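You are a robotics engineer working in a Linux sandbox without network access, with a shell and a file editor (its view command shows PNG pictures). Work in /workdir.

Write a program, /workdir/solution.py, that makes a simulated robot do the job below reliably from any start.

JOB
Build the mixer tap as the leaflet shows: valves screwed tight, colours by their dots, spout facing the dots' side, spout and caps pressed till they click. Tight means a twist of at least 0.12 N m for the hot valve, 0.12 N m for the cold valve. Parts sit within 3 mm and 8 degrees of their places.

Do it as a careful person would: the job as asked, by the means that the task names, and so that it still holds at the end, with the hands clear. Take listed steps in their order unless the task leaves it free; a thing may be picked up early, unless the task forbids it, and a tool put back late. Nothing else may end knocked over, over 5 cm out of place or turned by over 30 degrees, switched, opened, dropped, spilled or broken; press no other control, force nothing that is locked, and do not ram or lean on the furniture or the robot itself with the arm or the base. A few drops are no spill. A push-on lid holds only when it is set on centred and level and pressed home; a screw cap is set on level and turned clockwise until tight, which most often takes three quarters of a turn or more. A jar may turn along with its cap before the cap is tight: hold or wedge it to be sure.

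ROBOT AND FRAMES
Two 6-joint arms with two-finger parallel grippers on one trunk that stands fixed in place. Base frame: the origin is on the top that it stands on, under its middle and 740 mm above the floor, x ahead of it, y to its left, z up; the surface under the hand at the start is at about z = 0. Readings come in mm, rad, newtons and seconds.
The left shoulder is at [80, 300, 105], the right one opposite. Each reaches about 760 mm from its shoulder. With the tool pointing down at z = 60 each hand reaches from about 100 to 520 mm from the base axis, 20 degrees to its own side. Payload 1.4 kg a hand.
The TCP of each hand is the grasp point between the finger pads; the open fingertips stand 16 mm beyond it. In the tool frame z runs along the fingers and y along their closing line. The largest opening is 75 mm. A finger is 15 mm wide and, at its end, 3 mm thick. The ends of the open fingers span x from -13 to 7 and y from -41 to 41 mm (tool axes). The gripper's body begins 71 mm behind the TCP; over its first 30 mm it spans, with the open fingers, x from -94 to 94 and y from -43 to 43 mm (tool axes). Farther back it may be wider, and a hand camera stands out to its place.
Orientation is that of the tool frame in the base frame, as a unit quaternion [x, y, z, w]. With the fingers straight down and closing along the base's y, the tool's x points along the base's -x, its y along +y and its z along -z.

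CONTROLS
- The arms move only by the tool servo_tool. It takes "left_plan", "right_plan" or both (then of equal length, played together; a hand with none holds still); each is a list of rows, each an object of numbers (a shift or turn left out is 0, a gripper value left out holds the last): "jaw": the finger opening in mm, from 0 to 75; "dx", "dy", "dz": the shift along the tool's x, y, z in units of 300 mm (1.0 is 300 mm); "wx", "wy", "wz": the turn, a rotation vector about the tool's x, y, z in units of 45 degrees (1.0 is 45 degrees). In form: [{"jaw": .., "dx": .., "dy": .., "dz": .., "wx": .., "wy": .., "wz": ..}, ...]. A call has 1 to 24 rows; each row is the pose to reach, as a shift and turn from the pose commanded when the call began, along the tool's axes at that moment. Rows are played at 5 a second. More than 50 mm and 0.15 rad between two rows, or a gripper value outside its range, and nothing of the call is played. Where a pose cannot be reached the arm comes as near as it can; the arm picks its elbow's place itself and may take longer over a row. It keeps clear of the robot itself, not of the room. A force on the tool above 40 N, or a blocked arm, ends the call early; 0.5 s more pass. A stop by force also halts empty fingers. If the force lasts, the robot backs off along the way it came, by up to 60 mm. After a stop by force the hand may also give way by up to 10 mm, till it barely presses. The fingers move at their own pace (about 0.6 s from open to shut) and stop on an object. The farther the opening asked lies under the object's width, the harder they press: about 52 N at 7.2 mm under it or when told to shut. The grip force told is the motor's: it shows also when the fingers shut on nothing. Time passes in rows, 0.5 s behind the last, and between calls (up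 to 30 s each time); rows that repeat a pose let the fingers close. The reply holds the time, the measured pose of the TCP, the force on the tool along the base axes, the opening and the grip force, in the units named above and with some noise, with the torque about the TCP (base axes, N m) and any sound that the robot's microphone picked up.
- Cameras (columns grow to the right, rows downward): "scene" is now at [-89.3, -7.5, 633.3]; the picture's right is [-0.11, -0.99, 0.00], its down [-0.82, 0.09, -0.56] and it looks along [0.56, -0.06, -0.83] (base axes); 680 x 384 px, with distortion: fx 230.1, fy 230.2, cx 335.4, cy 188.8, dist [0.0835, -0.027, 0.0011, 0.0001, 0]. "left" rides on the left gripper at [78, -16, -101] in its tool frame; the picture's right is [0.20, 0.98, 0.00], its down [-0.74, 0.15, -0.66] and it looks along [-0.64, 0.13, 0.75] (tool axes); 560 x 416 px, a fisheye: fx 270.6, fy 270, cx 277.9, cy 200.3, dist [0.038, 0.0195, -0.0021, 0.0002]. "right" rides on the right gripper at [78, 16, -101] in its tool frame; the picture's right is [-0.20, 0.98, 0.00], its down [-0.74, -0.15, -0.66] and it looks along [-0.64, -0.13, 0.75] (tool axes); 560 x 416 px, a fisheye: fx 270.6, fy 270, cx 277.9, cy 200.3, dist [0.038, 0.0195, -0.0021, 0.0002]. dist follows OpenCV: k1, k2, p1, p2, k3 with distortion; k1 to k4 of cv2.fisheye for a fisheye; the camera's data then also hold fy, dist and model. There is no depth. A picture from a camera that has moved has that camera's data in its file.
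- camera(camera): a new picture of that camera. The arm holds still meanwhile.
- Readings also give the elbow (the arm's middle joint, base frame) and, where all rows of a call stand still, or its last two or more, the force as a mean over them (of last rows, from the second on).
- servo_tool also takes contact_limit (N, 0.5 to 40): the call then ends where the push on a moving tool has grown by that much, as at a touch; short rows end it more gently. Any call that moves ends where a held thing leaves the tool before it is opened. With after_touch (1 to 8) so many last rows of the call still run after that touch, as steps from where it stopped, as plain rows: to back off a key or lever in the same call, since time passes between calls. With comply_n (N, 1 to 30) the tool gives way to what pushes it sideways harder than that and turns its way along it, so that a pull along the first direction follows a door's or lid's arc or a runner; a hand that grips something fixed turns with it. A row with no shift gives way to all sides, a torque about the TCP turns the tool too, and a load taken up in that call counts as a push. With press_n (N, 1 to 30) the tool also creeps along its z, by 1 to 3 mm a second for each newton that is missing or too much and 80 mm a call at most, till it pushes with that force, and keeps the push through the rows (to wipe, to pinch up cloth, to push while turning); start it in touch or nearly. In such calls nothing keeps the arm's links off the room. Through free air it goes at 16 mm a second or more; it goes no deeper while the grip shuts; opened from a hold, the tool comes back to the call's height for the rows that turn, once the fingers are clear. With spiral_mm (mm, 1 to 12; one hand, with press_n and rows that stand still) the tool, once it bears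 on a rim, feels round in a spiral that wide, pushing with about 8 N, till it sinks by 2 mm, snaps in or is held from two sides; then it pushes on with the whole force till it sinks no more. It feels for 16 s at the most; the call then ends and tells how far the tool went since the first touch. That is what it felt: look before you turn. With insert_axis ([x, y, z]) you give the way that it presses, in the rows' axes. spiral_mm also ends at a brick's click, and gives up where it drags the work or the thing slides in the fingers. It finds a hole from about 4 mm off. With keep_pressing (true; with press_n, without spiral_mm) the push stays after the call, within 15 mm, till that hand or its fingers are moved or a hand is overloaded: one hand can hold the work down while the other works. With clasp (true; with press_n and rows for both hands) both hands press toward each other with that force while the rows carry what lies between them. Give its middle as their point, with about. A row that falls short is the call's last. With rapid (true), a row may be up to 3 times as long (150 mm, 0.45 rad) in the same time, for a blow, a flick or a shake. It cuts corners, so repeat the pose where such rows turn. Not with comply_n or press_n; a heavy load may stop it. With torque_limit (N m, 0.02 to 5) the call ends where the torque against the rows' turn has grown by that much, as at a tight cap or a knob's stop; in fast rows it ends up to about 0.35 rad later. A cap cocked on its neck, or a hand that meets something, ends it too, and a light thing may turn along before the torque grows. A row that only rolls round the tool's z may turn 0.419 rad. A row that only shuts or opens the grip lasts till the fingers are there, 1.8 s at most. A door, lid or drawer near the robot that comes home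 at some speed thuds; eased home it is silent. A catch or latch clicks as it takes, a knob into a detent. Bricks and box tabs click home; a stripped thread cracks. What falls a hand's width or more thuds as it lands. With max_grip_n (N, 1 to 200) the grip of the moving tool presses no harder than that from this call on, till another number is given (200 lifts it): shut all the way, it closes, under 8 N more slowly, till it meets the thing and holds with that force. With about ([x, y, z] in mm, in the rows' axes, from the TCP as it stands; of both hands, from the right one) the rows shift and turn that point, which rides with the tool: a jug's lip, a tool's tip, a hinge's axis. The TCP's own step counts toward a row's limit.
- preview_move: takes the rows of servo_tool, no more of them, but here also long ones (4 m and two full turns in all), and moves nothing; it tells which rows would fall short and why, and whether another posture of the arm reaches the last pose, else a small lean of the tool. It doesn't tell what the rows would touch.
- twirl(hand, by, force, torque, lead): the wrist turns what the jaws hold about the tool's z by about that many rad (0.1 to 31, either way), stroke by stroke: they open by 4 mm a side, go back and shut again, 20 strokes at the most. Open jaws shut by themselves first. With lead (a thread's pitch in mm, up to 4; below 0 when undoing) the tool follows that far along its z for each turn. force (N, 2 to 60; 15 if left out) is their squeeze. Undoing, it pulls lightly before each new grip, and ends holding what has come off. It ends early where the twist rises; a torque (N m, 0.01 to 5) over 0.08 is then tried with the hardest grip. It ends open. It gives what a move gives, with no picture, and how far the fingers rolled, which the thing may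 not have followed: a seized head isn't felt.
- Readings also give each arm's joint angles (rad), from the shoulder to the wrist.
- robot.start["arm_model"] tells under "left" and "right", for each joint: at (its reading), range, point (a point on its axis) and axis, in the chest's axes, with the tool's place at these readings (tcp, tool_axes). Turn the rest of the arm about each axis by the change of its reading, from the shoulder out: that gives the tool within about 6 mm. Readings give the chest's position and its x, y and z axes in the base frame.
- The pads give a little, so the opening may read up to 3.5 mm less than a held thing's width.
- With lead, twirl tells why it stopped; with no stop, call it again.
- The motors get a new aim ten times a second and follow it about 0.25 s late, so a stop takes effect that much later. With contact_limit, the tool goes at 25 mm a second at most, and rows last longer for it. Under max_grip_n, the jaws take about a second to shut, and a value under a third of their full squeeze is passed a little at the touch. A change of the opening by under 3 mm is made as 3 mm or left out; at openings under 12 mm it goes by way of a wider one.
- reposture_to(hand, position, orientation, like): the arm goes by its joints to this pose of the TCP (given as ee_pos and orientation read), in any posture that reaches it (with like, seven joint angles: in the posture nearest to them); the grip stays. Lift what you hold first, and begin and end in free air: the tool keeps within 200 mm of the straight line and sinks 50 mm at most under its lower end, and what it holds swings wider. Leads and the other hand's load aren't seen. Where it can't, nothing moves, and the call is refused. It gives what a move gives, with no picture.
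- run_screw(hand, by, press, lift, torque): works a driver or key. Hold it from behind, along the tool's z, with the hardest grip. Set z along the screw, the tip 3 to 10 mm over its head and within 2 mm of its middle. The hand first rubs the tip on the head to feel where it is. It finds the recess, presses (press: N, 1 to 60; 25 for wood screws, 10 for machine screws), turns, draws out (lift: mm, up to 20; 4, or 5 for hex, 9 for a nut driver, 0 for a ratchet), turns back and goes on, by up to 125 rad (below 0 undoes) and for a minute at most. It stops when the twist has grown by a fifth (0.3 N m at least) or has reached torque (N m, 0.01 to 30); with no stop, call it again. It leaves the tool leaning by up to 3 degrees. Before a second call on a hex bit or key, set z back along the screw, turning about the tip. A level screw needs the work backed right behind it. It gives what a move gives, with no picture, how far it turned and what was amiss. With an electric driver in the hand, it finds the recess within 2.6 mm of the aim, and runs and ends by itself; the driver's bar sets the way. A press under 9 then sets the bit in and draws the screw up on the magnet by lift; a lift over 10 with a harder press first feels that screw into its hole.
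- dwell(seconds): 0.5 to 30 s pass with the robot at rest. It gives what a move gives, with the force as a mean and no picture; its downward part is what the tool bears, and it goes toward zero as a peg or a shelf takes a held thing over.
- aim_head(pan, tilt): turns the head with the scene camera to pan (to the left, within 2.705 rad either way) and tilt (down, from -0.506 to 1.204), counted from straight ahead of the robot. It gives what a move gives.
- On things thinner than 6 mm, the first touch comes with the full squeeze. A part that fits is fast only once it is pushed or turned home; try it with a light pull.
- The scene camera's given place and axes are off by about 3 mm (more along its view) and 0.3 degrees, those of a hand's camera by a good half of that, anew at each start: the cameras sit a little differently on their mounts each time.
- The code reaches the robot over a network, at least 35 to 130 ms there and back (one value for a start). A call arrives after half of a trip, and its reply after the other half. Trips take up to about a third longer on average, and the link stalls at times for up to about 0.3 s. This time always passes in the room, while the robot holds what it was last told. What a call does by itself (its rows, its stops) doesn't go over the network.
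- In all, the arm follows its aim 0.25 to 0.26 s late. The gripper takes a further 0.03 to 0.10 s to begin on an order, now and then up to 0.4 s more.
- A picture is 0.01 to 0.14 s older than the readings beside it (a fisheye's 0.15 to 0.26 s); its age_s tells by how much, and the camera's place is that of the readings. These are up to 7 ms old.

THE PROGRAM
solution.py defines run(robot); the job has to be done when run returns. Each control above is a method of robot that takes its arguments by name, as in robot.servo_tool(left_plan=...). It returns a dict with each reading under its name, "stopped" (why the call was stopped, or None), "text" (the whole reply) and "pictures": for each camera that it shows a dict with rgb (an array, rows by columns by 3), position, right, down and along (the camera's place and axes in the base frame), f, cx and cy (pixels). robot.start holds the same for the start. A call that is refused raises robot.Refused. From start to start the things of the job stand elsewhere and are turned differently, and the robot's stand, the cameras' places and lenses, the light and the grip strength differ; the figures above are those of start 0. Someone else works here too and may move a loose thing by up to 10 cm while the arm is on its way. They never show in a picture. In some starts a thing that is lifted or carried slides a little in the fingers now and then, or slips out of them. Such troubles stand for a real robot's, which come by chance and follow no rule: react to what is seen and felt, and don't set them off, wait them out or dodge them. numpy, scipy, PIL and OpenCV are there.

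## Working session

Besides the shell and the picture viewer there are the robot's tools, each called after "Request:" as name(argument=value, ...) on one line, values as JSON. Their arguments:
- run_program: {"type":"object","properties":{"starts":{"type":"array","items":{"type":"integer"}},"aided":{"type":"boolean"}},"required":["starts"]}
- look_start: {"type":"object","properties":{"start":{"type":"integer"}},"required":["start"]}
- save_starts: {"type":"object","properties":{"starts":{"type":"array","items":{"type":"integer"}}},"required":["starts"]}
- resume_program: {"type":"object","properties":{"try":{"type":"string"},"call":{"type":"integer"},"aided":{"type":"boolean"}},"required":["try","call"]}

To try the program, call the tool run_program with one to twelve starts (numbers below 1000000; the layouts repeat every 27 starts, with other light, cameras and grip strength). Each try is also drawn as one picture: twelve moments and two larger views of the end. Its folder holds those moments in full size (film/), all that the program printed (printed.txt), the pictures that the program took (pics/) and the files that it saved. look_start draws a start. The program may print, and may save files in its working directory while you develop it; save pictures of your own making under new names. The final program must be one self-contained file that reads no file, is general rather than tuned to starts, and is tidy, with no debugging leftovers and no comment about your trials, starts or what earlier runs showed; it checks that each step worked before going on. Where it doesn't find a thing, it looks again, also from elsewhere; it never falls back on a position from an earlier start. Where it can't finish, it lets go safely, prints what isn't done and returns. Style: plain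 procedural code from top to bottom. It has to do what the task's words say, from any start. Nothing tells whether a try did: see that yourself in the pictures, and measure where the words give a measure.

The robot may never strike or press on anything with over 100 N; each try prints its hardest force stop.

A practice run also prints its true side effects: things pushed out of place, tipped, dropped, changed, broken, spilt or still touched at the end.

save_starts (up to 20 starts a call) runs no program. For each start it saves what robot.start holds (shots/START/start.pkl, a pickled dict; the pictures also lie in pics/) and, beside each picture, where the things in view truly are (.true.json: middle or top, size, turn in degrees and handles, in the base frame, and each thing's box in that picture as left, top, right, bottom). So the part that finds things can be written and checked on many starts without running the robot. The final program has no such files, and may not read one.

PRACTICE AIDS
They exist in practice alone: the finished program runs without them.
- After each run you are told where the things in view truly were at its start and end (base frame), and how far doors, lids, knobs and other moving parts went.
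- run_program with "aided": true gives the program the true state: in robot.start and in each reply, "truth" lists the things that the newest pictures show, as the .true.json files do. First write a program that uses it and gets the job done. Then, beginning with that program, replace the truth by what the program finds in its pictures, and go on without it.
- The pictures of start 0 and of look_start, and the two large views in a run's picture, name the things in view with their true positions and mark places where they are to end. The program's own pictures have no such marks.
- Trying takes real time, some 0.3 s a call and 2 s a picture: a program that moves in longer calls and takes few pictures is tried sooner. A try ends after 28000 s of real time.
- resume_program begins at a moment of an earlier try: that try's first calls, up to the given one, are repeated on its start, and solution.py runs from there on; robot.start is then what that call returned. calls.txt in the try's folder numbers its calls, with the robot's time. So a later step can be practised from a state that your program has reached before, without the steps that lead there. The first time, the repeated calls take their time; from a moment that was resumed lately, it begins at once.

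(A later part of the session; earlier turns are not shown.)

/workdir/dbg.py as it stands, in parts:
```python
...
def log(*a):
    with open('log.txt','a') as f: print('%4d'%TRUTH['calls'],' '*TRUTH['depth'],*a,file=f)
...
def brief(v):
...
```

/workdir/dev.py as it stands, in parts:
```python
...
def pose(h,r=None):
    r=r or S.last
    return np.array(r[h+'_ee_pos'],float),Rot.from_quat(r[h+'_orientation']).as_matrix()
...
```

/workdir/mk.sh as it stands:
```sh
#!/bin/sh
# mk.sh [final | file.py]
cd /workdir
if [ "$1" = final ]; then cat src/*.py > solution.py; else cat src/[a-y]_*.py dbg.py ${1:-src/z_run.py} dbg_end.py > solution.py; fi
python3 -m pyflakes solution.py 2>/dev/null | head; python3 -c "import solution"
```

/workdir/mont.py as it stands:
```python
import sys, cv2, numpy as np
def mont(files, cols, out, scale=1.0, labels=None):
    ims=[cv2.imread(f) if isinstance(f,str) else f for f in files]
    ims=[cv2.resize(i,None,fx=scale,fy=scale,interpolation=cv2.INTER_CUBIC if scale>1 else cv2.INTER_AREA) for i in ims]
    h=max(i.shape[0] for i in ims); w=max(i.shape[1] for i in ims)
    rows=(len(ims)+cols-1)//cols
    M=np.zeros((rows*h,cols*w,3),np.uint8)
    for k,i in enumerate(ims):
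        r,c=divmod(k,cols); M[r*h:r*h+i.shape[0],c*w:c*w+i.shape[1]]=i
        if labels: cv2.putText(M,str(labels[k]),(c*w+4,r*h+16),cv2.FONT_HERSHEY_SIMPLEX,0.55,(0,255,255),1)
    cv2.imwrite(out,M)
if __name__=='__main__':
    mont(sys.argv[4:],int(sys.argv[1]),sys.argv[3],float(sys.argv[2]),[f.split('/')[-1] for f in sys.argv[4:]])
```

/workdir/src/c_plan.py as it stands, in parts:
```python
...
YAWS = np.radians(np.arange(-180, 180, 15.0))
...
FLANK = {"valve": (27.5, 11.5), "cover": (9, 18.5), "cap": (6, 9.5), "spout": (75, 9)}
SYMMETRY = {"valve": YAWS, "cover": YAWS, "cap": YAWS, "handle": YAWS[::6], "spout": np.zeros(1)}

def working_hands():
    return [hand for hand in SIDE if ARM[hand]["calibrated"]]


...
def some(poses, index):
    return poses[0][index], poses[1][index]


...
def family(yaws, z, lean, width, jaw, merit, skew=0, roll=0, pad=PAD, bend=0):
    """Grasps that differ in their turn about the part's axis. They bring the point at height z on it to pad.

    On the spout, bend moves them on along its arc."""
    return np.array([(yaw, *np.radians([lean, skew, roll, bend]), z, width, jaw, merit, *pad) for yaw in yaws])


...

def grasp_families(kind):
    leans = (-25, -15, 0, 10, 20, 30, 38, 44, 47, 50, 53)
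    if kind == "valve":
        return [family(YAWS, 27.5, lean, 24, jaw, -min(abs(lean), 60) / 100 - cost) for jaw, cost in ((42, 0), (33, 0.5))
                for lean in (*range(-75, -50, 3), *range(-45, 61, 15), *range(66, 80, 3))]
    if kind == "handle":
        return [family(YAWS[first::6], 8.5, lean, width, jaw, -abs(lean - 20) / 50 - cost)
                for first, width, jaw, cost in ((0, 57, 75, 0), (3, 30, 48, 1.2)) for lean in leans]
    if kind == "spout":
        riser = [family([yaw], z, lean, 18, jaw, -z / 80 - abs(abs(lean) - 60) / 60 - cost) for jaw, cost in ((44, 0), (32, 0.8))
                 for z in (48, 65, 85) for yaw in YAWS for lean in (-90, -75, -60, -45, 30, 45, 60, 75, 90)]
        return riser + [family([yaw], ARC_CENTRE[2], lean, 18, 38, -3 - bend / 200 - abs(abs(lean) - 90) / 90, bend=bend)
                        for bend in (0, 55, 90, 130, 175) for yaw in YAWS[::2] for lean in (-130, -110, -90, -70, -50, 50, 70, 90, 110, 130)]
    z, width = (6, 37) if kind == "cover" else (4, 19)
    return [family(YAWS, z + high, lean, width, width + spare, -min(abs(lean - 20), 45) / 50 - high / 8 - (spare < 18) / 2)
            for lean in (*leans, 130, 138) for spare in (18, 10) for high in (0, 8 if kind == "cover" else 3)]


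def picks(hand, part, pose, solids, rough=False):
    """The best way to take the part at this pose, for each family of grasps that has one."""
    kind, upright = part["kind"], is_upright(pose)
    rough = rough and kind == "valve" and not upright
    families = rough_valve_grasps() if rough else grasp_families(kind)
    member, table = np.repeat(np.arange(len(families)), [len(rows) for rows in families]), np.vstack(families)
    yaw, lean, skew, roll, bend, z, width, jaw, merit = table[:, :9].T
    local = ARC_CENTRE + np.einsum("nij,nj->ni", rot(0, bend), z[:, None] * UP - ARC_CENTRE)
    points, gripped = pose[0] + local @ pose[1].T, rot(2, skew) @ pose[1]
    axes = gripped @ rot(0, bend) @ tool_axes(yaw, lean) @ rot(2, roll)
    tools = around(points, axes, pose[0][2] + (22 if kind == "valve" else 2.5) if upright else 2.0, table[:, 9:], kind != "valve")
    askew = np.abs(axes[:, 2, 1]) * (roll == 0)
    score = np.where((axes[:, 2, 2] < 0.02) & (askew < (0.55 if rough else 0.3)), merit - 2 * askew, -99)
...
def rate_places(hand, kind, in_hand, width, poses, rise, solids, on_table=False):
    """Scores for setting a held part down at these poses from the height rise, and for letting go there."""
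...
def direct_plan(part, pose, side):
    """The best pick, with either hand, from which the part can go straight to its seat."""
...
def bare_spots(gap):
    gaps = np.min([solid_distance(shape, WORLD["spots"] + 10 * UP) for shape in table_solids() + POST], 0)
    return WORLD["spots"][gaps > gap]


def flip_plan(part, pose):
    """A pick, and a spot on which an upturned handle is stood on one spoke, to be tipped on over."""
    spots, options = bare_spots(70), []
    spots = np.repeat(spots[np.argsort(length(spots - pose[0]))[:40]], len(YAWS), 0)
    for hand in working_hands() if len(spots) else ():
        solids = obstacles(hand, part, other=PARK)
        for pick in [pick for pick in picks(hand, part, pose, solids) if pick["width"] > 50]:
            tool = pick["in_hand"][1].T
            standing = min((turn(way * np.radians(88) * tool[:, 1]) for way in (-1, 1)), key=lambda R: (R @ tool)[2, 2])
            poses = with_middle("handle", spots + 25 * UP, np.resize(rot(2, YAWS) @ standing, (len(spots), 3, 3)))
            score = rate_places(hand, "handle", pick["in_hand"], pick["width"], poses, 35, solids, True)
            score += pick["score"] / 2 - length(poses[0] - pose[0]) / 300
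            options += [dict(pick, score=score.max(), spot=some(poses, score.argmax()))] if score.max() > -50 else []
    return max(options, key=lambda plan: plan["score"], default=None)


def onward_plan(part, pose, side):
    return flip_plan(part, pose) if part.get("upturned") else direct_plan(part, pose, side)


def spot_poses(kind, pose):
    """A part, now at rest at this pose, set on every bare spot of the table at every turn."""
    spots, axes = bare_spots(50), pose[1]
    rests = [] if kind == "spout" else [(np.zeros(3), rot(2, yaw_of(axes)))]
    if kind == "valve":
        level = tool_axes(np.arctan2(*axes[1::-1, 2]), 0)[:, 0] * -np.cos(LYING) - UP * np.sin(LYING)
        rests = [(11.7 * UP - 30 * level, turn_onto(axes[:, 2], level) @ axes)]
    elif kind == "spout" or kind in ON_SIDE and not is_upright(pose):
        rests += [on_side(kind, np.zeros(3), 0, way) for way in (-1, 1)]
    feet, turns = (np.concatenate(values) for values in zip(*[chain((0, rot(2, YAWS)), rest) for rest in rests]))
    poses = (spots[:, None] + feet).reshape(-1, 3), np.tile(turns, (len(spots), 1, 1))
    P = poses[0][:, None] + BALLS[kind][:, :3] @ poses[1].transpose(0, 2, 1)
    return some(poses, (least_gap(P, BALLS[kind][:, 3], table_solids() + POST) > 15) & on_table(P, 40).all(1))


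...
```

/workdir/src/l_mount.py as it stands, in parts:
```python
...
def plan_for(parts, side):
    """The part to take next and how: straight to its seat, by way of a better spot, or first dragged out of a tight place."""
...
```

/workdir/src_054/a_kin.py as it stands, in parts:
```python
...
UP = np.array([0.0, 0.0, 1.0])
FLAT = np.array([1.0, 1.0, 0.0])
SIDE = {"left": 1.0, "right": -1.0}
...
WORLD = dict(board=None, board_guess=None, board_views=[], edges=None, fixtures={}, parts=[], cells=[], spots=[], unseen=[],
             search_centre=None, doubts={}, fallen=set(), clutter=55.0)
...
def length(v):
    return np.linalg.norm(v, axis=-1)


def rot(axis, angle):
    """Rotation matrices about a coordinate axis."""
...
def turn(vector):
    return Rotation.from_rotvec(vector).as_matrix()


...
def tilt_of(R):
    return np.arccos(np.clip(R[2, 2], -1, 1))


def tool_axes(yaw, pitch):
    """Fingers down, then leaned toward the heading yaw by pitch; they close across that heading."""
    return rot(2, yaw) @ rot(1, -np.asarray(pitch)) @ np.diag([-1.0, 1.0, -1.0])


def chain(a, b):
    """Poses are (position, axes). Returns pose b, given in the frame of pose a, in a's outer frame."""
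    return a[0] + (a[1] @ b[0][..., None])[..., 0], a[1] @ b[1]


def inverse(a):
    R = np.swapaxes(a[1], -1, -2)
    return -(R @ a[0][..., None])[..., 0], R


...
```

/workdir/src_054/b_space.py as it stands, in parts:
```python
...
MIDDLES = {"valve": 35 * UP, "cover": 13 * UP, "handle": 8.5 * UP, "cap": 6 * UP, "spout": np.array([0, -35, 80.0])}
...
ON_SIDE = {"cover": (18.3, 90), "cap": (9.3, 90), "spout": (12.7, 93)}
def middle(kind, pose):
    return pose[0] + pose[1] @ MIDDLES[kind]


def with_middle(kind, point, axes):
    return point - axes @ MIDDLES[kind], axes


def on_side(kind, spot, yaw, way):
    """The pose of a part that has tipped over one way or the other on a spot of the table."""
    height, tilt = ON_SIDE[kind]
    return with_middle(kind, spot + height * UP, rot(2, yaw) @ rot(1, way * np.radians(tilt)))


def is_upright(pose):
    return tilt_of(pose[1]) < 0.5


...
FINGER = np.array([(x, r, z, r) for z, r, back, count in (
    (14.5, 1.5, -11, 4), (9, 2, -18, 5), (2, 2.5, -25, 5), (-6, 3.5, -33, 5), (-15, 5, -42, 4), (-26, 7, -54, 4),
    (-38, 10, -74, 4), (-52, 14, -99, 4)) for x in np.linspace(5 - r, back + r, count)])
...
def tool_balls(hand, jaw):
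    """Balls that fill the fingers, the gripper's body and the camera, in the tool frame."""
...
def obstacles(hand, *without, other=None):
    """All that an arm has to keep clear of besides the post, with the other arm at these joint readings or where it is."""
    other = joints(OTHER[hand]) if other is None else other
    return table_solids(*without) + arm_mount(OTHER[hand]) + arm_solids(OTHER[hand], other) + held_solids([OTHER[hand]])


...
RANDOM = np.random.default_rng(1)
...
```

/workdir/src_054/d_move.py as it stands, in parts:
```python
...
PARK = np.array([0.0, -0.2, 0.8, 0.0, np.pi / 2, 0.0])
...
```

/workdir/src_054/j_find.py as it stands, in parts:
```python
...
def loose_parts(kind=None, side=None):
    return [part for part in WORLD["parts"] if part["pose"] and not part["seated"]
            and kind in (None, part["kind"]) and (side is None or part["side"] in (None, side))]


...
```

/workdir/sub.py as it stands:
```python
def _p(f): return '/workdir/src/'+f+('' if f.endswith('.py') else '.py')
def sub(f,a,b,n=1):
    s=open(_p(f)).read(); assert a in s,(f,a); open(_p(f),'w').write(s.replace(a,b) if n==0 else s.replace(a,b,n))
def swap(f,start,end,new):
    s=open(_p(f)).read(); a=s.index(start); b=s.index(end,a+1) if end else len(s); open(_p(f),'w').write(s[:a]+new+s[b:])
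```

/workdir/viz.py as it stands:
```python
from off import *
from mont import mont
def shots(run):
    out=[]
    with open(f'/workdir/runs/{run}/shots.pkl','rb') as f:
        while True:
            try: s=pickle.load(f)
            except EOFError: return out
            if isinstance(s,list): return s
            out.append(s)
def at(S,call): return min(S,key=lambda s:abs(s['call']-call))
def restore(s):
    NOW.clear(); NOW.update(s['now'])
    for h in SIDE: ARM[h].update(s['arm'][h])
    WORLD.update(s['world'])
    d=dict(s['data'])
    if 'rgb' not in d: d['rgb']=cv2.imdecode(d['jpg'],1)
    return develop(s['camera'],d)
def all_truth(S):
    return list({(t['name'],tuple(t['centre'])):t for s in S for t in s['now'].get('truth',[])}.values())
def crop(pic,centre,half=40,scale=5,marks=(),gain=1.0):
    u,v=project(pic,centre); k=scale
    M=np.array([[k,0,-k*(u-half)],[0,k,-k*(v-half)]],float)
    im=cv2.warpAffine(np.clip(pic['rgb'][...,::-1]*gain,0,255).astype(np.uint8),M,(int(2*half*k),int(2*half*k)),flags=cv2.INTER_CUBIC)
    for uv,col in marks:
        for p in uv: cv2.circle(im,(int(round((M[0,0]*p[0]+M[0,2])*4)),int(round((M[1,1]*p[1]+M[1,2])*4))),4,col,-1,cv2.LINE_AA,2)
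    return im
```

View /workdir/v1.png

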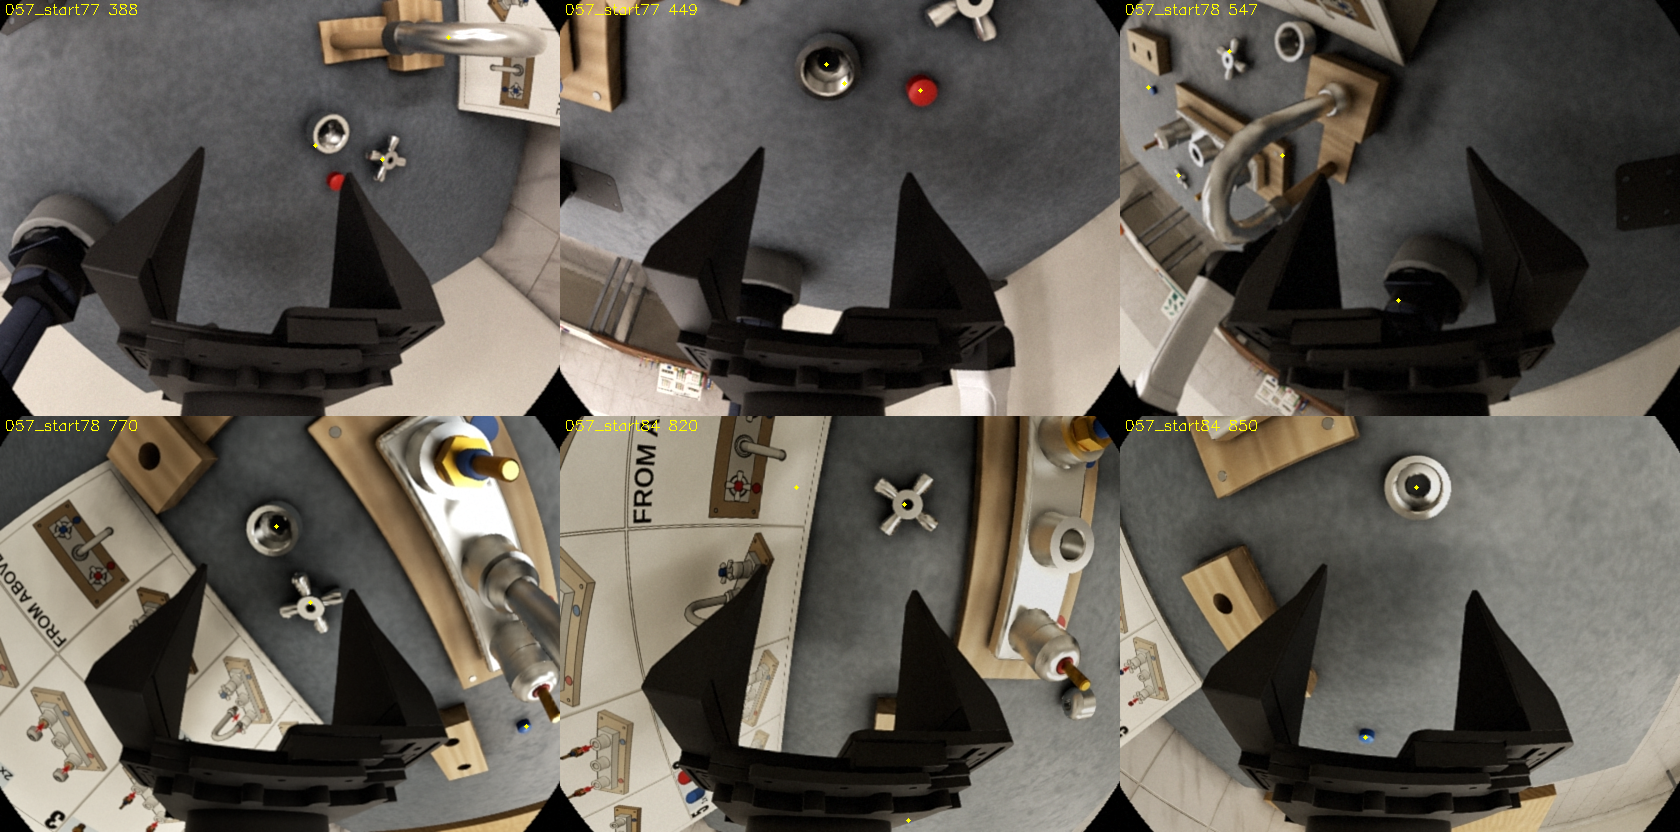

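```bash
cd /workdir; grep -n "ON_SIDE\|MIDDLES =\|^BALLS\|^SOLIDS\|PROFILES\b" src/*.py | cut -c1-200; grep -n "def on_side" -A14 src/*.py | cut -d- -f3-; cat > t10.py <<'E'
from viz import *
import time
for run,call in (('057_start77',449),('057_start78',770),('057_start84',850)):
    s=at(shots(run),call); restore(s); part=loose_parts('cover')[0]
    for hand in SIDE:
        solids=obstacles(hand,part,other=PARK); P=picks(hand,part,part['pose'],solids,True)
        print(run,hand,[(round(p['score'],1),round(57.3*np.arccos(-p['tool'][1][2,2])),p['tool'][0].round()[2]) for p in P])
        poses=spot_poses('cover',part['pose'])
        for pick in P[:3]:
            sc=rate_places(hand,'cover',pick['in_hand'],pick['width'],poses,30,solids,True); ly=np.abs(poses[1][:,2,2])<0.5
            print('   ',len(sc),(sc>-50).sum(),(sc[ly]>-50).sum())
    k=np.nonzero(np.abs(poses[1][:,2,2])<0.5)[0]; t=time.time()
    print([bool(direct_plan(part,some(poses,i),'cold')) for i in RANDOM.choice(k,12)],time.time()-t)
E
python3 t10.py
```

```text
src/b_space.py:15:MIDDLES = {"valve": 35 * UP, "cover": 13 * UP, "handle": 8.5 * UP, "cap": 6 * UP, "spout": np.array([0, -35, 80.0])}
src/b_space.py:17:ON_SIDE = {"cover": (18.3, 90), "cap": (9.3, 90), "spout": (12.7, 93)}
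src/b_space.py:30:    height, tilt = ON_SIDE[kind]
src/b_space.py:64:SOLIDS = {
src/b_space.py:79:BALLS = {
src/c_plan.py:195:    elif kind == "spout" or kind in ON_SIDE and not is_upright(pose):
src/g_outline.py:10:PROFILES = {
src/g_outline.py:92:        rows = [lathe(eye, PROFILES[name], WARM) for name in ("foot", "thread", "nut", "stem")]
src/g_outline.py:93:        rows += [lathe(eye, PROFILES[name], COLOUR[side]) for name in ("seal", "collar")]
src/g_outline.py:96:        rows = [lathe(eye, PROFILES["spoke"], PLAIN, (8.5 * UP, rot(2, a) @ rot(1, np.pi / 2))) for a in YAWS[::6]]
src/g_outline.py:97:        rows += [lathe(eye, PROFILES["hub"], PLAIN), ring(17 * UP, 4.2, DARK, 1.6)]
src/g_outline.py:101:        rows += [lathe(eye, PROFILES["spigot"], WARM, gap=1.2), lathe(eye, PROFILES["bulb"], PLAIN)]
src/g_outline.py:102:        rows += [lathe(eye, PROFILES["outlet"], PLAIN, (SPOUT_ARC[-1] * FLAT, np.eye(3)))]
src/g_outline.py:104:        rows = [lathe(eye, PROFILES["cover"], PLAIN)]
src/g_outline.py:107:        rows = [lathe(eye, PROFILES["cap"], COLOUR[side], gap=1.2)]
src/b_space.py:28:def on_side(kind, spot, yaw, way):
    """The pose of a part that has tipped over one way or the other on a spot of the table."""
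    height, tilt = ON_SIDE[kind]
    return with_middle(kind, spot + height * UP, rot(2, yaw) @ rot(1, way * np.radians(tilt)))


def is_upright(pose):
    return tilt_of(pose[1]) < 0.5


def solid(centre, half, R=np.eye(3), radius=0.0):
    """A box, grown by a radius across its z: also an upright cylinder."""
    return np.asarray(centre, float), np.asarray(half, float), R, float(radius)


057_start77 left []
057_start77 right []
[False, False, False, False, False, False, False, False, False, False, False, False] 0.38085436820983887
057_start78 left []
057_start78 right []
[False, False, False, False, False, False, False, False, False, False, False, False] 0.43015336990356445
057_start84 left []
057_start84 right []
[False, False, False, False, True, True, True, False, False, False, True, True] 0.5079929828643799
```

```bash
cd /workdir; sed -n 1,200p src/b_space.py
```

```text
# ------------------------------------------------------------------ shapes

# A part's frame has its origin under its foot and z along its axis. The spout's outlet lies toward -y.
# The board's frame has x from the red dot to the blue one, and the dots toward -y.
SOCKET_X = {"hot": -75.0, "cold": 75.0, None: 0.0}
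SOCKET_TOP = 61.0
STEPS = [(kind, side) for kind in ("valve", "cover", "handle", "cap") for side in ("hot", "cold")] + [("spout", None)]
SEAT_Z = {"valve": 42.0, "cover": 62.0, "handle": 88.5, "cap": 106.5, "spout": 43.0}
STEM_TOP = 112.0
BLOCK_HOLES = (-40.0, 40.0)
HOLE_FLOOR = 7.0
ARC_CENTRE = np.array([0, -45, 105.2])
SPOUT_ARC = ARC_CENTRE + rot(0, np.linspace(0, np.pi, 19)) @ [0, 45, 0]
SPOUT_LINE = np.vstack([[0, 0, 35], SPOUT_ARC[::3], [0, -90, 80.6]])
MIDDLES = {"valve": 35 * UP, "cover": 13 * UP, "handle": 8.5 * UP, "cap": 6 * UP, "spout": np.array([0, -35, 80.0])}
# The height of a part's middle when it lies on its side, and its tilt then.
ON_SIDE = {"cover": (18.3, 90), "cap": (9.3, 90), "spout": (12.7, 93)}


def middle(kind, pose):
    return pose[0] + pose[1] @ MIDDLES[kind]


def with_middle(kind, point, axes):
    return point - axes @ MIDDLES[kind], axes


def on_side(kind, spot, yaw, way):
    """The pose of a part that has tipped over one way or the other on a spot of the table."""
    height, tilt = ON_SIDE[kind]
    return with_middle(kind, spot + height * UP, rot(2, yaw) @ rot(1, way * np.radians(tilt)))


def is_upright(pose):
    return tilt_of(pose[1]) < 0.5


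def solid(centre, half, R=np.eye(3), radius=0.0):
    """A box, grown by a radius across its z: also an upright cylinder."""
    return np.asarray(centre, float), np.asarray(half, float), R, float(radius)


def rod(a, b, radius):
    a, b = np.asarray(a, float), np.asarray(b, float)
    return solid((a + b) / 2, [0, 0, length(b - a) / 2], turn_onto(UP, b - a), radius)


def column(low, high, radius, x=0.0, y=0.0):
    return solid([x, y, (low + high) / 2], [0, 0, (high - low) / 2], radius=radius)


def moved(solids, pose):
    return [(pose[0] + pose[1] @ c, half, pose[1] @ R, radius) for c, half, R, radius in solids]


def solid_distance(shape, P):
    centre, half, R, radius = shape
    q = np.abs((P - centre) @ R) - half
    x, y, z = q[..., 0], q[..., 1], q[..., 2]
    across = np.hypot(np.maximum(x, 0), np.maximum(y, 0)) + np.minimum(np.maximum(x, y), 0) - radius
    return np.hypot(np.maximum(across, 0), np.maximum(z, 0)) + np.minimum(np.maximum(across, z), 0)


SOLIDS = {
    "valve": [column(0, 19, 9), column(19, 34, 12), column(34, 46, 6.5), column(46, 70, 3.2)],
    "cover": [column(0, 18, 18.5), column(18, 26, 14)],
    "handle": [column(0, 17, 11), rod([-29, 0, 8.5], [29, 0, 8.5], 6), rod([0, -29, 8.5], [0, 29, 8.5], 6)],
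    "cap": [column(0, 12.5, 9.5)],
    "spout": [column(0, 19.5, 10), column(19.5, 36, 16)] + [rod(a, b, 10) for a, b in zip(SPOUT_LINE, SPOUT_LINE[1:])],
    "board": [solid([0, 0, 7.5], [134.5, 54.4, 7.5]), solid([0, 0, 25.5], [100, 26, 10.5])]
             + [column(30, SOCKET_TOP, 19, x) for x in SOCKET_X.values()],
    "block": [solid([0, 0, 13], [75, 30, 13])],
    "stand": [solid([0, 0, 13], [35, 30, 13]), solid([0, -68, 3], [19.5, 39, 3]), column(0, 82, 8, 0, -90)],
    "leaflet": [solid([0, -24, 130], [210, 10, 150], rot(0, -0.468)), solid([0, 25, 50], [210, 72, 50]),
                solid([0, 35, 160], [210, 42, 70])],
    "wall": [solid([0, 300, 400], [2000, 300, 600])],
}
# Balls (x, y, z, radius) that fill a part while it is carried.
BALLS = {
    "valve": np.array([[0, 0, z, r] for z, r in ((6, 9), (14, 9), (26, 12), (40, 7), (52, 5), (65, 5))], float),
    "cover": np.array([[x, y, 11, 11] for x, y in ((8, 0), (-8, 0), (0, 8), (0, -8))] + [[0, 0, 14, 13]], float),
    "handle": np.array([[x, y, 8.5, 8] for x, y in ((0, 0), (22, 0), (-22, 0), (0, 22), (0, -22))], float),
    "cap": np.array([[x, y, 6, 6] for x, y in ((4, 0), (-4, 0), (0, 4), (0, -4))], float),
    "spout": np.array([[0, 0, 9, 10], [0, 0, 26, 16], [0, 0, 55, 11], [0, 0, 80, 11], [0, -90, 85, 12]]
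                      + [[*p, 12] for p in SPOUT_LINE[1:-1]], float),
}
POST = [column(0, 35, 50), column(0, 110, 38), rod([-3, 0, 100], [-180, 0, 640], 22)]
HEAD = [column(600, 720, 60, -130)]
FINGER = np.array([(x, r, z, r) for z, r, back, count in (
    (14.5, 1.5, -11, 4), (9, 2, -18, 5), (2, 2.5, -25, 5), (-6, 3.5, -33, 5), (-15, 5, -42, 4), (-26, 7, -54, 4),
    (-38, 10, -74, 4), (-52, 14, -99, 4)) for x in np.linspace(5 - r, back + r, count)])
ARM_RADII = np.array([39.0] * 5 + [37.0] * 5 + [45.0, 37.0, 37.0, 37.0])


def tool_balls(hand, jaw):
    """Balls that fill the fingers, the gripper's body and the camera, in the tool frame."""
    finger, s = FINGER + [0, jaw / 2, 0, 0], SIDE[hand]
    body = [(x, y, -72, 12) for x in (-90, -65, -37, -9) for y in (-39, -13, 13, 39)]
    body += [(-44, 0, z, 31) for z in (-100, -125, -150, -175)] + [(-86, 0, -95, 18), (85, -17 * s, -105, 18)]
    body += [(85 - d, -17 * s * (1 - d / 130), -105 - 0.15 * d, 7) for d in (22, 36, 50, 64, 78, 92)]
    return np.vstack([finger, finger * [1, -1, 1, 1], body])


def arm_balls(hand, q, fix=None):
    fix = ARM[hand]["fix"] if fix is None else fix
    pose, (shoulder, elbow, wrist, knuckle, link) = forward(hand, q + fix[:6])
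    knee = wrist - 245 * (link @ rot(1, -q[..., 3]))[..., 2]
    points = [shoulder + t * (elbow - shoulder) for t in (0.2, 0.4, 0.6, 0.8, 1)]
    points += [knee + t * (wrist - knee) for t in (0, 0.2, 0.4, 0.6, 0.8, 1)]
    points += [wrist + 35 * link[..., 2], knuckle - 55 * link[..., 0], knuckle - 78 * link[..., 0]]
    share = np.linspace(0, 1, len(points))[:, None]
    return shifted(pose, fix[6:9]), np.stack(points, -2) + share * fix[6:9]


def arm_mount(hand):
    return [column(0, 150, 68, *arm_foot(hand)[:2]), solid(arm_foot(hand), [48, 118, 62])]


def hand_solids(hand):
    """The gripper's body and fingers, in the tool frame."""
    return [solid([-46, 0, -122], [54, 60, 74])] + [
        solid([5 - wide, sign * (opening(hand) / 2 + thick), z], [wide, thick, high]) for sign in (-1, 1)
        for wide, thick, z, high in ((12, 2, 8, 8), (21, 4, -9, 9), (40, 10, -33, 15))]


def arm_solids(hand, q):
    tool, A = arm_balls(hand, q)
    camera = rod([0, 0, -115], [104, -17 * SIDE[hand], -105], 22)
    return ([rod(A[0], A[4], 40), rod(A[5], A[10], 42), rod(A[10], A[13], 45)] + moved(hand_solids(hand) + [camera], tool)
            + [solid(a, [0, 0, 40], radius=40) for a in A[[4, 5, 10, 13]]])


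def held_pose(hand):
    return chain(tool_pose(hand), ARM[hand]["held"]["in_hand"])


def held_solids(hands=SIDE):
    return [s for hand in hands if ARM[hand]["held"] for s in moved(SOLIDS[ARM[hand]["held"]["kind"]], held_pose(hand))]


def table_solids(*without):
    """The fixtures and every part that is not in a hand, less the parts and fixtures' poses named."""
    things = [(name.split()[0], pose, pose) for name, pose in WORLD["fixtures"].items()]
    things += [(part["kind"], part["pose"], part) for part in WORLD["parts"] if part["pose"]]
    return [s for kind, pose, thing in things if not any(thing is w for w in without) for s in moved(SOLIDS[kind], pose)]


def obstacles(hand, *without, other=None):
    """All that an arm has to keep clear of besides the post, with the other arm at these joint readings or where it is."""
    other = joints(OTHER[hand]) if other is None else other
    return table_solids(*without) + arm_mount(OTHER[hand]) + arm_solids(OTHER[hand], other) + held_solids([OTHER[hand]])


def load_balls(kind, in_hand):
    balls = BALLS[kind].copy()
    balls[:, :3] = in_hand[0] + balls[:, :3] @ in_hand[1].T
    return balls


def least_gap(P, radii, solids):
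    """For each row of balls, the least gap to the solids near it."""
    gap, low, high = np.full(len(P), 999.0), P.min(1) - 90, P.max(1) + 90
    for shape in solids:
        extent = np.abs(shape[2]) @ (shape[1] + shape[3] * FLAT)
        near = np.nonzero(((low < shape[0] + extent) & (high > shape[0] - extent)).all(1))[0]
        if len(near):
            gap[near] = np.minimum(gap[near], (solid_distance(shape, P[near]) - radii).min(1))
    return gap


def body_gap(hand, tool, radii, arm):
    """The least gap between the balls of a tool and of its arm, the arm's mount and the post."""
    few = np.r_[0, 2 * len(FINGER) - 1, 2 * len(FINGER):2 * len(FINGER) + 16:3, 2 * len(FINGER) + 16:len(radii)]
    return np.min([least_gap(tool, radii, POST + HEAD + arm_mount(hand)), least_gap(arm, ARM_RADII + 20, POST + HEAD),
                   (length(tool[:, few, None] - arm[:, None, :8]) - radii[few, None] - ARM_RADII[:8]).min((1, 2))], 0)


def clearance(hand, q, jaw, solids, load=None, slack=0.01, on_table=False):
    """The tool's height over the table, and the arm's least gap to all else. slack widens the tool far from the TCP.

    The robot guards its body by the motors' readings, and can't steer the wrist across the arm's upright axis."""
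    q, bare = np.atleast_2d(q), tool_balls(hand, jaw)
    balls = bare if load is None else np.vstack([bare, load])
    (p, R), arm = arm_balls(hand, q)
    tool, radii = p[:, None] + balls[:, :3] @ R.transpose(0, 2, 1), balls[:, 3] + slack * length(balls[:, :3])
    height = (tool[..., 2] - radii + 4 * on_table * (np.arange(len(balls)) < 2 * len(FINGER))).min(1)
    gap = body_gap(hand, tool, radii, arm)
    near = gap < 70
    if near.any():
        (p, R), links = arm_balls(hand, q[near], np.zeros(15))
        gap[near] = np.minimum(gap[near], body_gap(hand, p[:, None] + bare[:, :3] @ R.transpose(0, 2, 1), bare[:, 3], links) - 7)
    out = ((forward(hand, q)[1][3] - arm_foot(hand)) * rot(2, -SIDE[hand] * q[:, 0])[..., 0]).sum(1)
    gaps = [gap, out - 30, (arm[..., 2] - ARM_RADII).min(1), least_gap(tool, radii, solids), least_gap(arm, ARM_RADII, solids)]
    return np.c_[height, np.min(gaps, 0)]


# ------------------------------------------------------------------ paths through free air

LEVERS = np.array([600, 550, 450, 260, 200, 130.0])
RANDOM = np.random.default_rng(1)
```

```bash
cd /workdir; cat > sl.py <<'E'
import glob,re,sys
n=0
for d in sorted(glob.glob('runs/0*_start*')):
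    if d[5:8] not in sys.argv[1:]: continue
    try: L=open(d+'/log.txt').read().split('\n')
    except: continue
    n+=1; kind=None; last=None; drop=-99; ctx=''
    for i,l in enumerate(L):
        t=l[5:].strip(); c=int(l[:4]) if l[:4].strip().isdigit() else 0
        if t.startswith('pick_up') and '->' not in t: kind=re.search('valve|cover|handle|cap|spout',t)[0]; ctx='pick'
        if t.startswith(('feed','put_down')) and '->' not in t: ctx=t.split()[0]
        if t.startswith('observe'): ctx='seat'
        if t.startswith('DROP'): drop=c
        m=re.match(r'grip (\S+) at (\[.*?\])',t)
        if m:
            if float(m[1])<3 and last and float(last[1])>3 and c-drop>4: print(d[5:],c,kind,ctx,'after',c-lc,'calls; z',m[2].split()[-1 if m[2][-2]!=' ' else -2],'STOP' if any('held thing' in x for x in L[i-5:i]) else '')
            last=m; lc=c
print(n,'runs')
E
python3 sl.py 044 045 046 047 048 049 050 052 054 056 057 | awk '{print}' | sort -k3,3 | cut -c1-90
```

```text
66 runs
044_start4 558 cap pick after 20 calls; z 20. 
044_start12 487 cover pick after 2 calls; z 40.2] STOP
044_start13 279 cover feed after 4 calls; z 141.5] STOP
052_start13 391 cover feed after 3 calls; z 91.7] STOP
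052_start2 422 cover pick after 2 calls; z 39.3] STOP
054_start63 318 cover feed after 3 calls; z 81.4] STOP
057_start81 329 cover feed after 3 calls; z 103.9] STOP
057_start81 343 cover feed after 3 calls; z 106.8] STOP
057_start83 443 cover pick after 2 calls; z 40.5] STOP
044_start11 398 handle pick after 2 calls; z 38.4] STOP
050_start14 392 handle feed after 3 calls; z 112.7] STOP
050_start17 465 handle feed after 3 calls; z 90.4] STOP
052_start11 461 handle feed after 3 calls; z 155.4] 
054_start76 514 handle feed after 3 calls; z 166.1] STOP
056_start68 455 handle put_down after 4 calls; z 63.3] STOP
056_start72 304 handle put_down after 4 calls; z 63. STOP
057_start81 600 handle feed after 3 calls; z 71.9] STOP
044_start11 562 spout feed after 4 calls; z 137.3] STOP
052_start0 635 spout feed after 3 calls; z 173.9] STOP
052_start24 617 spout feed after 3 calls; z 197.4] STOP
050_start5 243 valve feed after 3 calls; z 60.6] STOP
052_start13 298 valve put_down after 3 calls; z 99.3] STOP
052_start43 206 valve pick after 2 calls; z 45.7] STOP
052_start43 226 valve put_down after 4 calls; z 56.5] STOP
054_start61 106 valve pick after 2 calls; z 42.5] STOP
054_start61 232 valve feed after 3 calls; z 78.3] STOP
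054_start61 93 valve feed after 3 calls; z 100.3] STOP
054_start68 221 valve feed after 3 calls; z 79.8] STOP
054_start69 178 valve put_down after 3 calls; z 91.2] STOP
057_start78 328 valve put_down after 4 calls; z 50.8] STOP
057_start80 357 valve pick after 59 calls; z 29. 
```

```bash
cd /workdir; cat > t11.py <<'E'
from viz import *
B=tool_balls('left',47); r=B[:,3]+0.02*length(B[:,:3])-4*(np.arange(len(B))<2*len(FINGER))
for w in range(-70,75,5):
    R=tool_axes(0.,np.radians(w)); z=(B[:,:3]@R.T)[:,2]-r; h=1-z.min()
    print(w,'tcp>=%.1f'%h,'pad(-3,7) %.1f'%(h+(R@[-3,0,7])[2]),'pad(-3,13) %.1f'%(h+(R@[-3,0,13])[2]),'pad(2,13) %.1f'%(h+(R@[2,0,13])[2]),'pad(-8,13) %.1f'%(h+(R@[-8,0,13])[2]),B[z.argmin()])
E
python3 t11.py; sed -n 8,24p src/g_outline.py; grep -n "def tool_axes" -A8 src/a_kin.py
```

```text
-70 tcp>=75.4 pad(-3,7) 70.2 pad(-3,13) 68.1 pad(2,13) 72.8 pad(-8,13) 63.4 [-90. -39. -72.  12.]
-65 tcp>=68.2 pad(-3,7) 62.5 pad(-3,13) 60.0 pad(2,13) 64.5 pad(-8,13) 55.4 [-85.   37.5 -52.   14. ]
-60 tcp>=60.7 pad(-3,7) 54.6 pad(-3,13) 51.6 pad(2,13) 56.0 pad(-8,13) 47.3 [-85.   37.5 -52.   14. ]
-55 tcp>=52.9 pad(-3,7) 46.5 pad(-3,13) 43.0 pad(2,13) 47.1 pad(-8,13) 38.9 [-85.   37.5 -52.   14. ]
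-50 tcp>=44.8 pad(-3,7) 38.0 pad(-3,13) 34.2 pad(2,13) 38.0 pad(-8,13) 30.3 [-85.   37.5 -52.   14. ]
-45 tcp>=36.5 pad(-3,7) 29.4 pad(-3,13) 25.2 pad(2,13) 28.7 pad(-8,13) 21.6 [-85.   37.5 -52.   14. ]
-40 tcp>=27.9 pad(-3,7) 20.6 pad(-3,13) 16.0 pad(2,13) 19.3 pad(-8,13) 12.8 [-85.   37.5 -52.   14. ]
-35 tcp>=19.3 pad(-3,7) 11.8 pad(-3,13) 6.9 pad(2,13) 9.8 pad(-8,13) 4.0 [-85.   37.5 -52.   14. ]
-30 tcp>=16.4 pad(-3,7) 8.9 pad(-3,13) 3.7 pad(2,13) 6.2 pad(-8,13) 1.2 [-9.5 25.  14.5  1.5]
-25 tcp>=16.3 pad(-3,7) 8.7 pad(-3,13) 3.2 pad(2,13) 5.3 pad(-8,13) 1.1 [-9.5 25.  14.5  1.5]
-20 tcp>=16.0 pad(-3,7) 8.4 pad(-3,13) 2.7 pad(2,13) 4.5 pad(-8,13) 1.0 [-9.5 25.  14.5  1.5]
-15 tcp>=15.6 pad(-3,7) 8.0 pad(-3,13) 2.2 pad(2,13) 3.5 pad(-8,13) 0.9 [-9.5 25.  14.5  1.5]
-10 tcp>=15.0 pad(-3,7) 7.6 pad(-3,13) 1.7 pad(2,13) 2.6 pad(-8,13) 0.8 [-9.5 25.  14.5  1.5]
-5 tcp>=14.4 pad(-3,7) 7.1 pad(-3,13) 1.2 pad(2,13) 1.6 pad(-8,13) 0.7 [-9.5 25.  14.5  1.5]
0 tcp>=13.6 pad(-3,7) 6.6 pad(-3,13) 0.6 pad(2,13) 0.6 pad(-8,13) 0.6 [-9.5 25.  14.5  1.5]
5 tcp>=13.8 pad(-3,7) 7.1 pad(-3,13) 1.1 pad(2,13) 0.7 pad(-8,13) 1.6 [ 3.5 25.  14.5  1.5]
10 tcp>=14.0 pad(-3,7) 7.6 pad(-3,13) 1.7 pad(2,13) 0.8 pad(-8,13) 2.6 [ 3.5 25.  14.5  1.5]
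15 tcp>=14.0 pad(-3,7) 8.0 pad(-3,13) 2.2 pad(2,13) 0.9 pad(-8,13) 3.5 [ 3.5 25.  14.5  1.5]
20 tcp>=13.9 pad(-3,7) 8.4 pad(-3,13) 2.7 pad(2,13) 1.0 pad(-8,13) 4.4 [ 3.5 25.  14.5  1.5]
25 tcp>=13.7 pad(-3,7) 8.6 pad(-3,13) 3.2 pad(2,13) 1.1 pad(-8,13) 5.3 [ 3.5 25.  14.5  1.5]
30 tcp>=13.4 pad(-3,7) 8.8 pad(-3,13) 3.6 pad(2,13) 1.1 pad(-8,13) 6.1 [ 3.5 25.  14.5  1.5]
35 tcp>=13.0 pad(-3,7) 9.0 pad(-3,13) 4.0 pad(2,13) 1.2 pad(-8,13) 6.9 [ 3.5 25.  14.5  1.5]
40 tcp>=12.4 pad(-3,7) 9.0 pad(-3,13) 4.4 pad(2,13) 1.2 pad(-8,13) 7.6 [ 3.5 25.  14.5  1.5]
45 tcp>=11.8 pad(-3,7) 9.0 pad(-3,13) 4.7 pad(2,13) 1.2 pad(-8,13) 8.3 [ 3.5 25.  14.5  1.5]
50 tcp>=19.3 pad(-3,7) 17.1 pad(-3,13) 13.3 pad(2,13) 9.5 pad(-8,13) 17.1 [  85.  -17. -105.   18.]
55 tcp>=31.1 pad(-3,7) 29.6 pad(-3,13) 26.1 pad(2,13) 22.0 pad(-8,13) 30.2 [  85.  -17. -105.   18.]
60 tcp>=42.8 pad(-3,7) 41.9 pad(-3,13) 38.9 pad(2,13) 34.6 pad(-8,13) 43.3 [  85.  -17. -105.   18.]
65 tcp>=54.4 pad(-3,7) 54.1 pad(-3,13) 51.6 pad(2,13) 47.1 pad(-8,13) 56.1 [  85.  -17. -105.   18.]
70 tcp>=65.7 pad(-3,7) 66.1 pad(-3,13) 64.1 pad(2,13) 59.4 pad(-8,13) 68.8 [  85.  -17. -105.   18.]
SHARPNESS = np.array([700.0, 700.0, 100.0])
# Profiles of the round parts: pairs of height and radius, from the foot up.
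PROFILES = {
    "foot": [(0, 0), (0, 7.4), (1.8, 8.75)],
    "seal": [(2, 8.9), (5.2, 8.9)],
    "thread": [(5.5, 8.75), (18.5, 8.75)],
    "nut": [(19, 8.75), (19, 12.5), (21, 12.5), (34, 11.8), (34, 6.5)],
    "collar": [(34.5, 6.5), (45.8, 6.5), (45.8, 3)],
    "stem": [(46.5, 3), (68.5, 3), (70, 2), (70, 0)],
    "cover": [(0, 0), (0, 18.3), (16, 18.3), (22, 15.5), (26, 9.5), (26, 6.8)],
    "hub": [(0, 0), (0, 11), (17, 11), (17, 4.2)],
    "spoke": [(13, 3.6), (23, 5), (27, 4.8), (28.5, 3.5), (28.5, 0)],
    "cap": [(0, 0), (0, 9.3), (9.8, 9.3), (12.3, 5), (12.3, 0)],
    "spigot": [(0, 0), (0, 10), (19, 10)],
    "bulb": [(19.4, 10), (19.4, 15.9), (28.2, 15.9), (35.5, 9)],
    "outlet": [(80.6, 0), (80.6, 10.8), (94.5, 10.8), (94.5, 9)],
}
65:def tool_axes(yaw, pitch):
66-    """Fingers down, then leaned toward the heading yaw by pitch; they close across that heading."""
67-    return rot(2, yaw) @ rot(1, -np.asarray(pitch)) @ np.diag([-1.0, 1.0, -1.0])
68-
69-
70-def chain(a, b):
71-    """Poses are (position, axes). Returns pose b, given in the frame of pose a, in a's outer frame."""
72-    return a[0] + (a[1] @ b[0][..., None])[..., 0], a[1] @ b[1]
73-
```

```bash
cd /workdir; cat > e1.py <<'E'
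from sub import *
swap('c_plan','def flip_plan','def spot_poses','''def flip_plan(part, pose):
    """A pick, and a spot on which a part that lies upside down is set on its side. A handle is then tipped on over."""
    kind, spots, options = part["kind"], bare_spots(70), []
    (height, tilt), spots = ON_EDGE[kind], np.repeat(spots[np.argsort(length(spots - pose[0]))[:40]], len(YAWS), 0)
    for hand in working_hands() if len(spots) else ():
        solids = obstacles(hand, part, other=PARK)
        for pick in [pick for pick in picks(hand, part, pose, solids) if kind != "handle" or pick["width"] > 50]:
            tool = pick["in_hand"][1].T
            standing = min((turn(way * np.radians(tilt) * tool[:, 1]) for way in (-1, 1)), key=lambda R: (R @ tool)[2, 2])
            poses = with_middle(kind, spots + height * UP, np.resize(rot(2, YAWS) @ standing, (len(spots), 3, 3)))
            score = rate_places(hand, kind, pick["in_hand"], pick["width"], poses, 35, solids, True)
            score += pick["score"] / 2 - length(poses[0] - pose[0]) / 300
            options += [dict(pick, score=score.max(), spot=some(poses, score.argmax()))] if score.max() > -50 else []
    return max(options, key=lambda plan: plan["score"], default=None)


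def onward_plan(part, pose, side):
    overturned = part.get("upturned") or part["kind"] in ON_EDGE and pose[1][2, 2] < -0.7
    return flip_plan(part, pose) if overturned else direct_plan(part, pose, side)


''')
sub('c_plan','''SYMMETRY = {''','''# The height of its middle and the tilt with which a part is set down halfway to being turned over.
ON_EDGE = {"cover": (19.0, 88), "handle": (25.0, 88), "cap": (10.5, 98)}
SYMMETRY = {''')
sub('c_plan','''    elif kind == "spout" or kind in ON_SIDE and not is_upright(pose):
''','''    elif kind != "spout" and axes[2, 2] < -0.7:
        rests = [with_middle(kind, MIDDLES[kind], rot(1, np.pi))]
    elif kind == "spout" or kind in ON_SIDE and not is_upright(pose):
''')
sub('c_plan','def grasp_families(kind):','def grasp_families(kind, upright):')
sub('c_plan','''    return [family(YAWS, z + high, lean, width, width + spare, -min(abs(lean - 20), 45) / 50 - high / 8 - (spare < 18) / 2)
            for lean in (*leans, 130, 138) for spare in (18, 10) for high in (0, 8 if kind == "cover" else 3)]
''','''    if not upright:
        fallen = (-160, -140, -133, -130, -127, -110, -90, -70, -55, -48, -43, -39, 50, 55, 60, 70, 90, 110, 138, 142, 145, 160, 180)
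        return [family(YAWS, high, lean, width, width + 16, -abs(abs(lean) % 180 - 50) / 200, pad=(pad, 0, 11.5))
                for lean in fallen for high in (4, z + 4) for pad in (-5, 0)]
    return [family(YAWS, z + high, lean, width, width + spare, -min(abs(lean - 20), 45) / 50 - high / 8 - (spare < 18) / 2)
            for lean in leans for spare in (18, 10) for high in (0, 8 if kind == "cover" else 3)]
''')
sub('c_plan','else grasp_families(kind)','else grasp_families(kind, upright)')
E
python3 e1.py; ./mk.sh; cat off.py | head -20; cat > t10.py <<'E'
from viz import *
import time
for run,call in (('057_start77',449),('057_start78',770),('057_start84',850)):
  for kind in ('cover','cap'):
    s=at(shots(run),call); restore(s); part=loose_parts('cover')[0]; c=part['pose'][0]*FLAT
    if kind=='cap':
        part=dict(part,kind='cap',side='cold',pose=with_middle('cap',c+6*UP,rot(1,np.pi))); WORLD['parts']=[p for p in WORLD['parts'] if p is not loose_parts('cover')[0]]+[part]
    for step in range(4):
        t=time.time(); _,plan=plan_for([part],'cold'); print(run,kind,'tilt %d'%(57.3*tilt_of(part['pose'][1])),brief(plan),'%.1fs'%(time.time()-t), plan and 'spot' in plan and 'to tilt %d'%(57.3*tilt_of(plan['spot'][1])), plan and 'seat' in plan and 'seat lean %d'%(57.3*np.arccos(-chain(plan['seat'],inverse(plan['in_hand']))[1][2,2])))
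        if not plan or 'spot' not in plan: break
        p=plan['spot']; z=p[1][:,2]
        part['pose']=on_side(kind,middle(kind,p)*FLAT,np.arctan2(z[1],z[0]),1) if abs(z[2])<0.5 else p
E
python3 t10.py
```

```text
import glob,json,pickle,time,sys
import numpy as np
for f in sorted(glob.glob('/workdir/'+__import__('os').environ.get('SRC','src')+'/[a-y]_*.py')): exec(compile(open(f).read(),f,'exec'))
np.set_printoptions(precision=2,suppress=True,linewidth=170)
KINDS={'valve cover':'cover','cross handle':'handle','hot valve':'valve','cold valve':'valve','index cap':'cap','spout':'spout'}
def truth_pose(t):
    R=rot(2,np.radians(t['yaw']))@rot(1,np.radians(t['tilt'])); c=np.array(t['centre'],float); k=KINDS.get(t['name'])
    if k=='spout': return c-R@[0,-43,80.5],R
    if k is None: return c*FLAT,R
    return c-R[:,2]*{'valve':35,'cover':13,'handle':8.5,'cap':6.25}[k],R
def truth_list(i):
    T={}
    for c in ['scene','left','right']:
        for t in json.load(open(f'/workdir/shots/{i}/pics/000_{c}.true.json'))['things']: T[(t['name'],tuple(t['centre']))]=t
    return list(T.values())
def world_of(T):
    sp=[t for t in T if t['name']=='spout'][0]; B=rot(2,np.radians(sp['yaw'])); b=np.array(sp['centre'])*FLAT-B@[200,105,0]
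    board=(b,B); F=dict(board=board,block=chain(board,(np.array([-250.,90,0]),np.eye(3))),stand=(truth_pose(sp)[0]*FLAT,B),wall=chain(board,(np.array([0,480.,0]),np.eye(3))))
    P=[]
    for t in T:Traceback (most recent call last):
  File "/workdir/t10.py", line 9, in <module>
    t=time.time(); _,plan=plan_for([part],'cold'); print(run,kind,'tilt %d'%(57.3*tilt_of(part['pose'][1])),brief(plan),'%.1fs'%(time.time()-t), plan and 'spot' in plan and 'to tilt %d'%(57.3*tilt_of(plan['spot'][1])), plan and 'seat' in plan and 'seat lean %d'%(57.3*np.arccos(-chain(plan['seat'],inverse(plan['in_hand']))[1][2,2])))
                                                                                                            ^^^^^
NameError: name 'brief' is not defined
```

```bash
cd /workdir; sed -i '2a exec(open("dbg.py").read().split("def brief")[1].split("def traced")[0].join(["def brief",""]))' t10.py; python3 t10.py
```

```text
057_start77 cover tilt 179 plan right w37 j53 s-1.1 tool [290.61  18.54  26.1 ] lean 52 spot [204.87  92.32  18.55] 2.6s to tilt 88 False
057_start77 cover tilt 90 plan left w37 j53 s-0.8 tool [203.86  92.32  29.8 ] lean 0 spot [105.32  93.94  18.3 ] 14.9s to tilt 90 False
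057_start77 cover tilt 90 plan right w37 j53 s-0.3 tool [121.35  89.64  27.72] lean 35 0.4s False seat lean 55
057_start77 cap tilt 180 plan right w19 j35 s-0.9 tool [278.6   18.86  16.57] lean 47 spot [211.92  92.32  11.34] 1.3s to tilt 98 False
057_start77 cap tilt 90 plan right w19 j35 s-1.0 tool [215.93  92.32  20.11] lean 19 spot [168.74  35.45   9.3 ] 10.7s to tilt 90 False
057_start77 cap tilt 90 plan left w19 j35 s-0.3 tool [168.74  51.15  17.85] lean 42 0.2s False seat lean 48
057_start78 cover tilt 179 plan right w37 j53 s-1.8 tool [264.19 105.16  30.03] lean 52 spot [ 167.36 -158.07   18.55] 2.1s to tilt 88 False
057_start78 cover tilt 90 plan right w37 j53 s-0.4 tool [ 157.52 -148.22   29.11] lean 20 0.2s False seat lean 70
057_start78 cap tilt 180 plan right w19 j35 s-1.5 tool [261.54 105.18  16.57] lean 47 spot [ 161.15 -154.02   11.34] 1.8s to tilt 98 False
057_start78 cap tilt 90 plan right w19 j35 s-0.3 tool [ 157.56 -147.81   21.82] lean 20 0.2s False seat lean 70
057_start84 cover tilt 179 plan left w37 j53 s-1.1 tool [317.48 368.85  34.12] lean 42 spot [400.4  364.43  18.55] 1.4s to tilt 88 False
057_start84 cover tilt 90 plan left w37 j53 s-0.7 tool [405.39 364.43  29.8 ] lean 0 spot [349.18 353.18  18.3 ] 13.6s to tilt 90 False
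057_start84 cover tilt 90 plan left w37 j53 s-0.3 tool [340.88 367.55  27.72] lean 35 0.3s False seat lean 55
057_start84 cap tilt 180 plan left w19 j35 s-0.8 tool [317.78 371.76  21.42] lean 34 spot [407.45 364.43  11.34] 1.2s to tilt 98 False
057_start84 cap tilt 90 plan left w19 j35 s-0.7 tool [415.39 364.43  20.8 ] lean 0 spot [345.68 359.24   9.3 ] 6.6s to tilt 90 False
057_start84 cap tilt 90 plan left w19 j35 s-0.2 tool [337.83 372.83  17.85] lean 42 0.1s False seat lean 48
```

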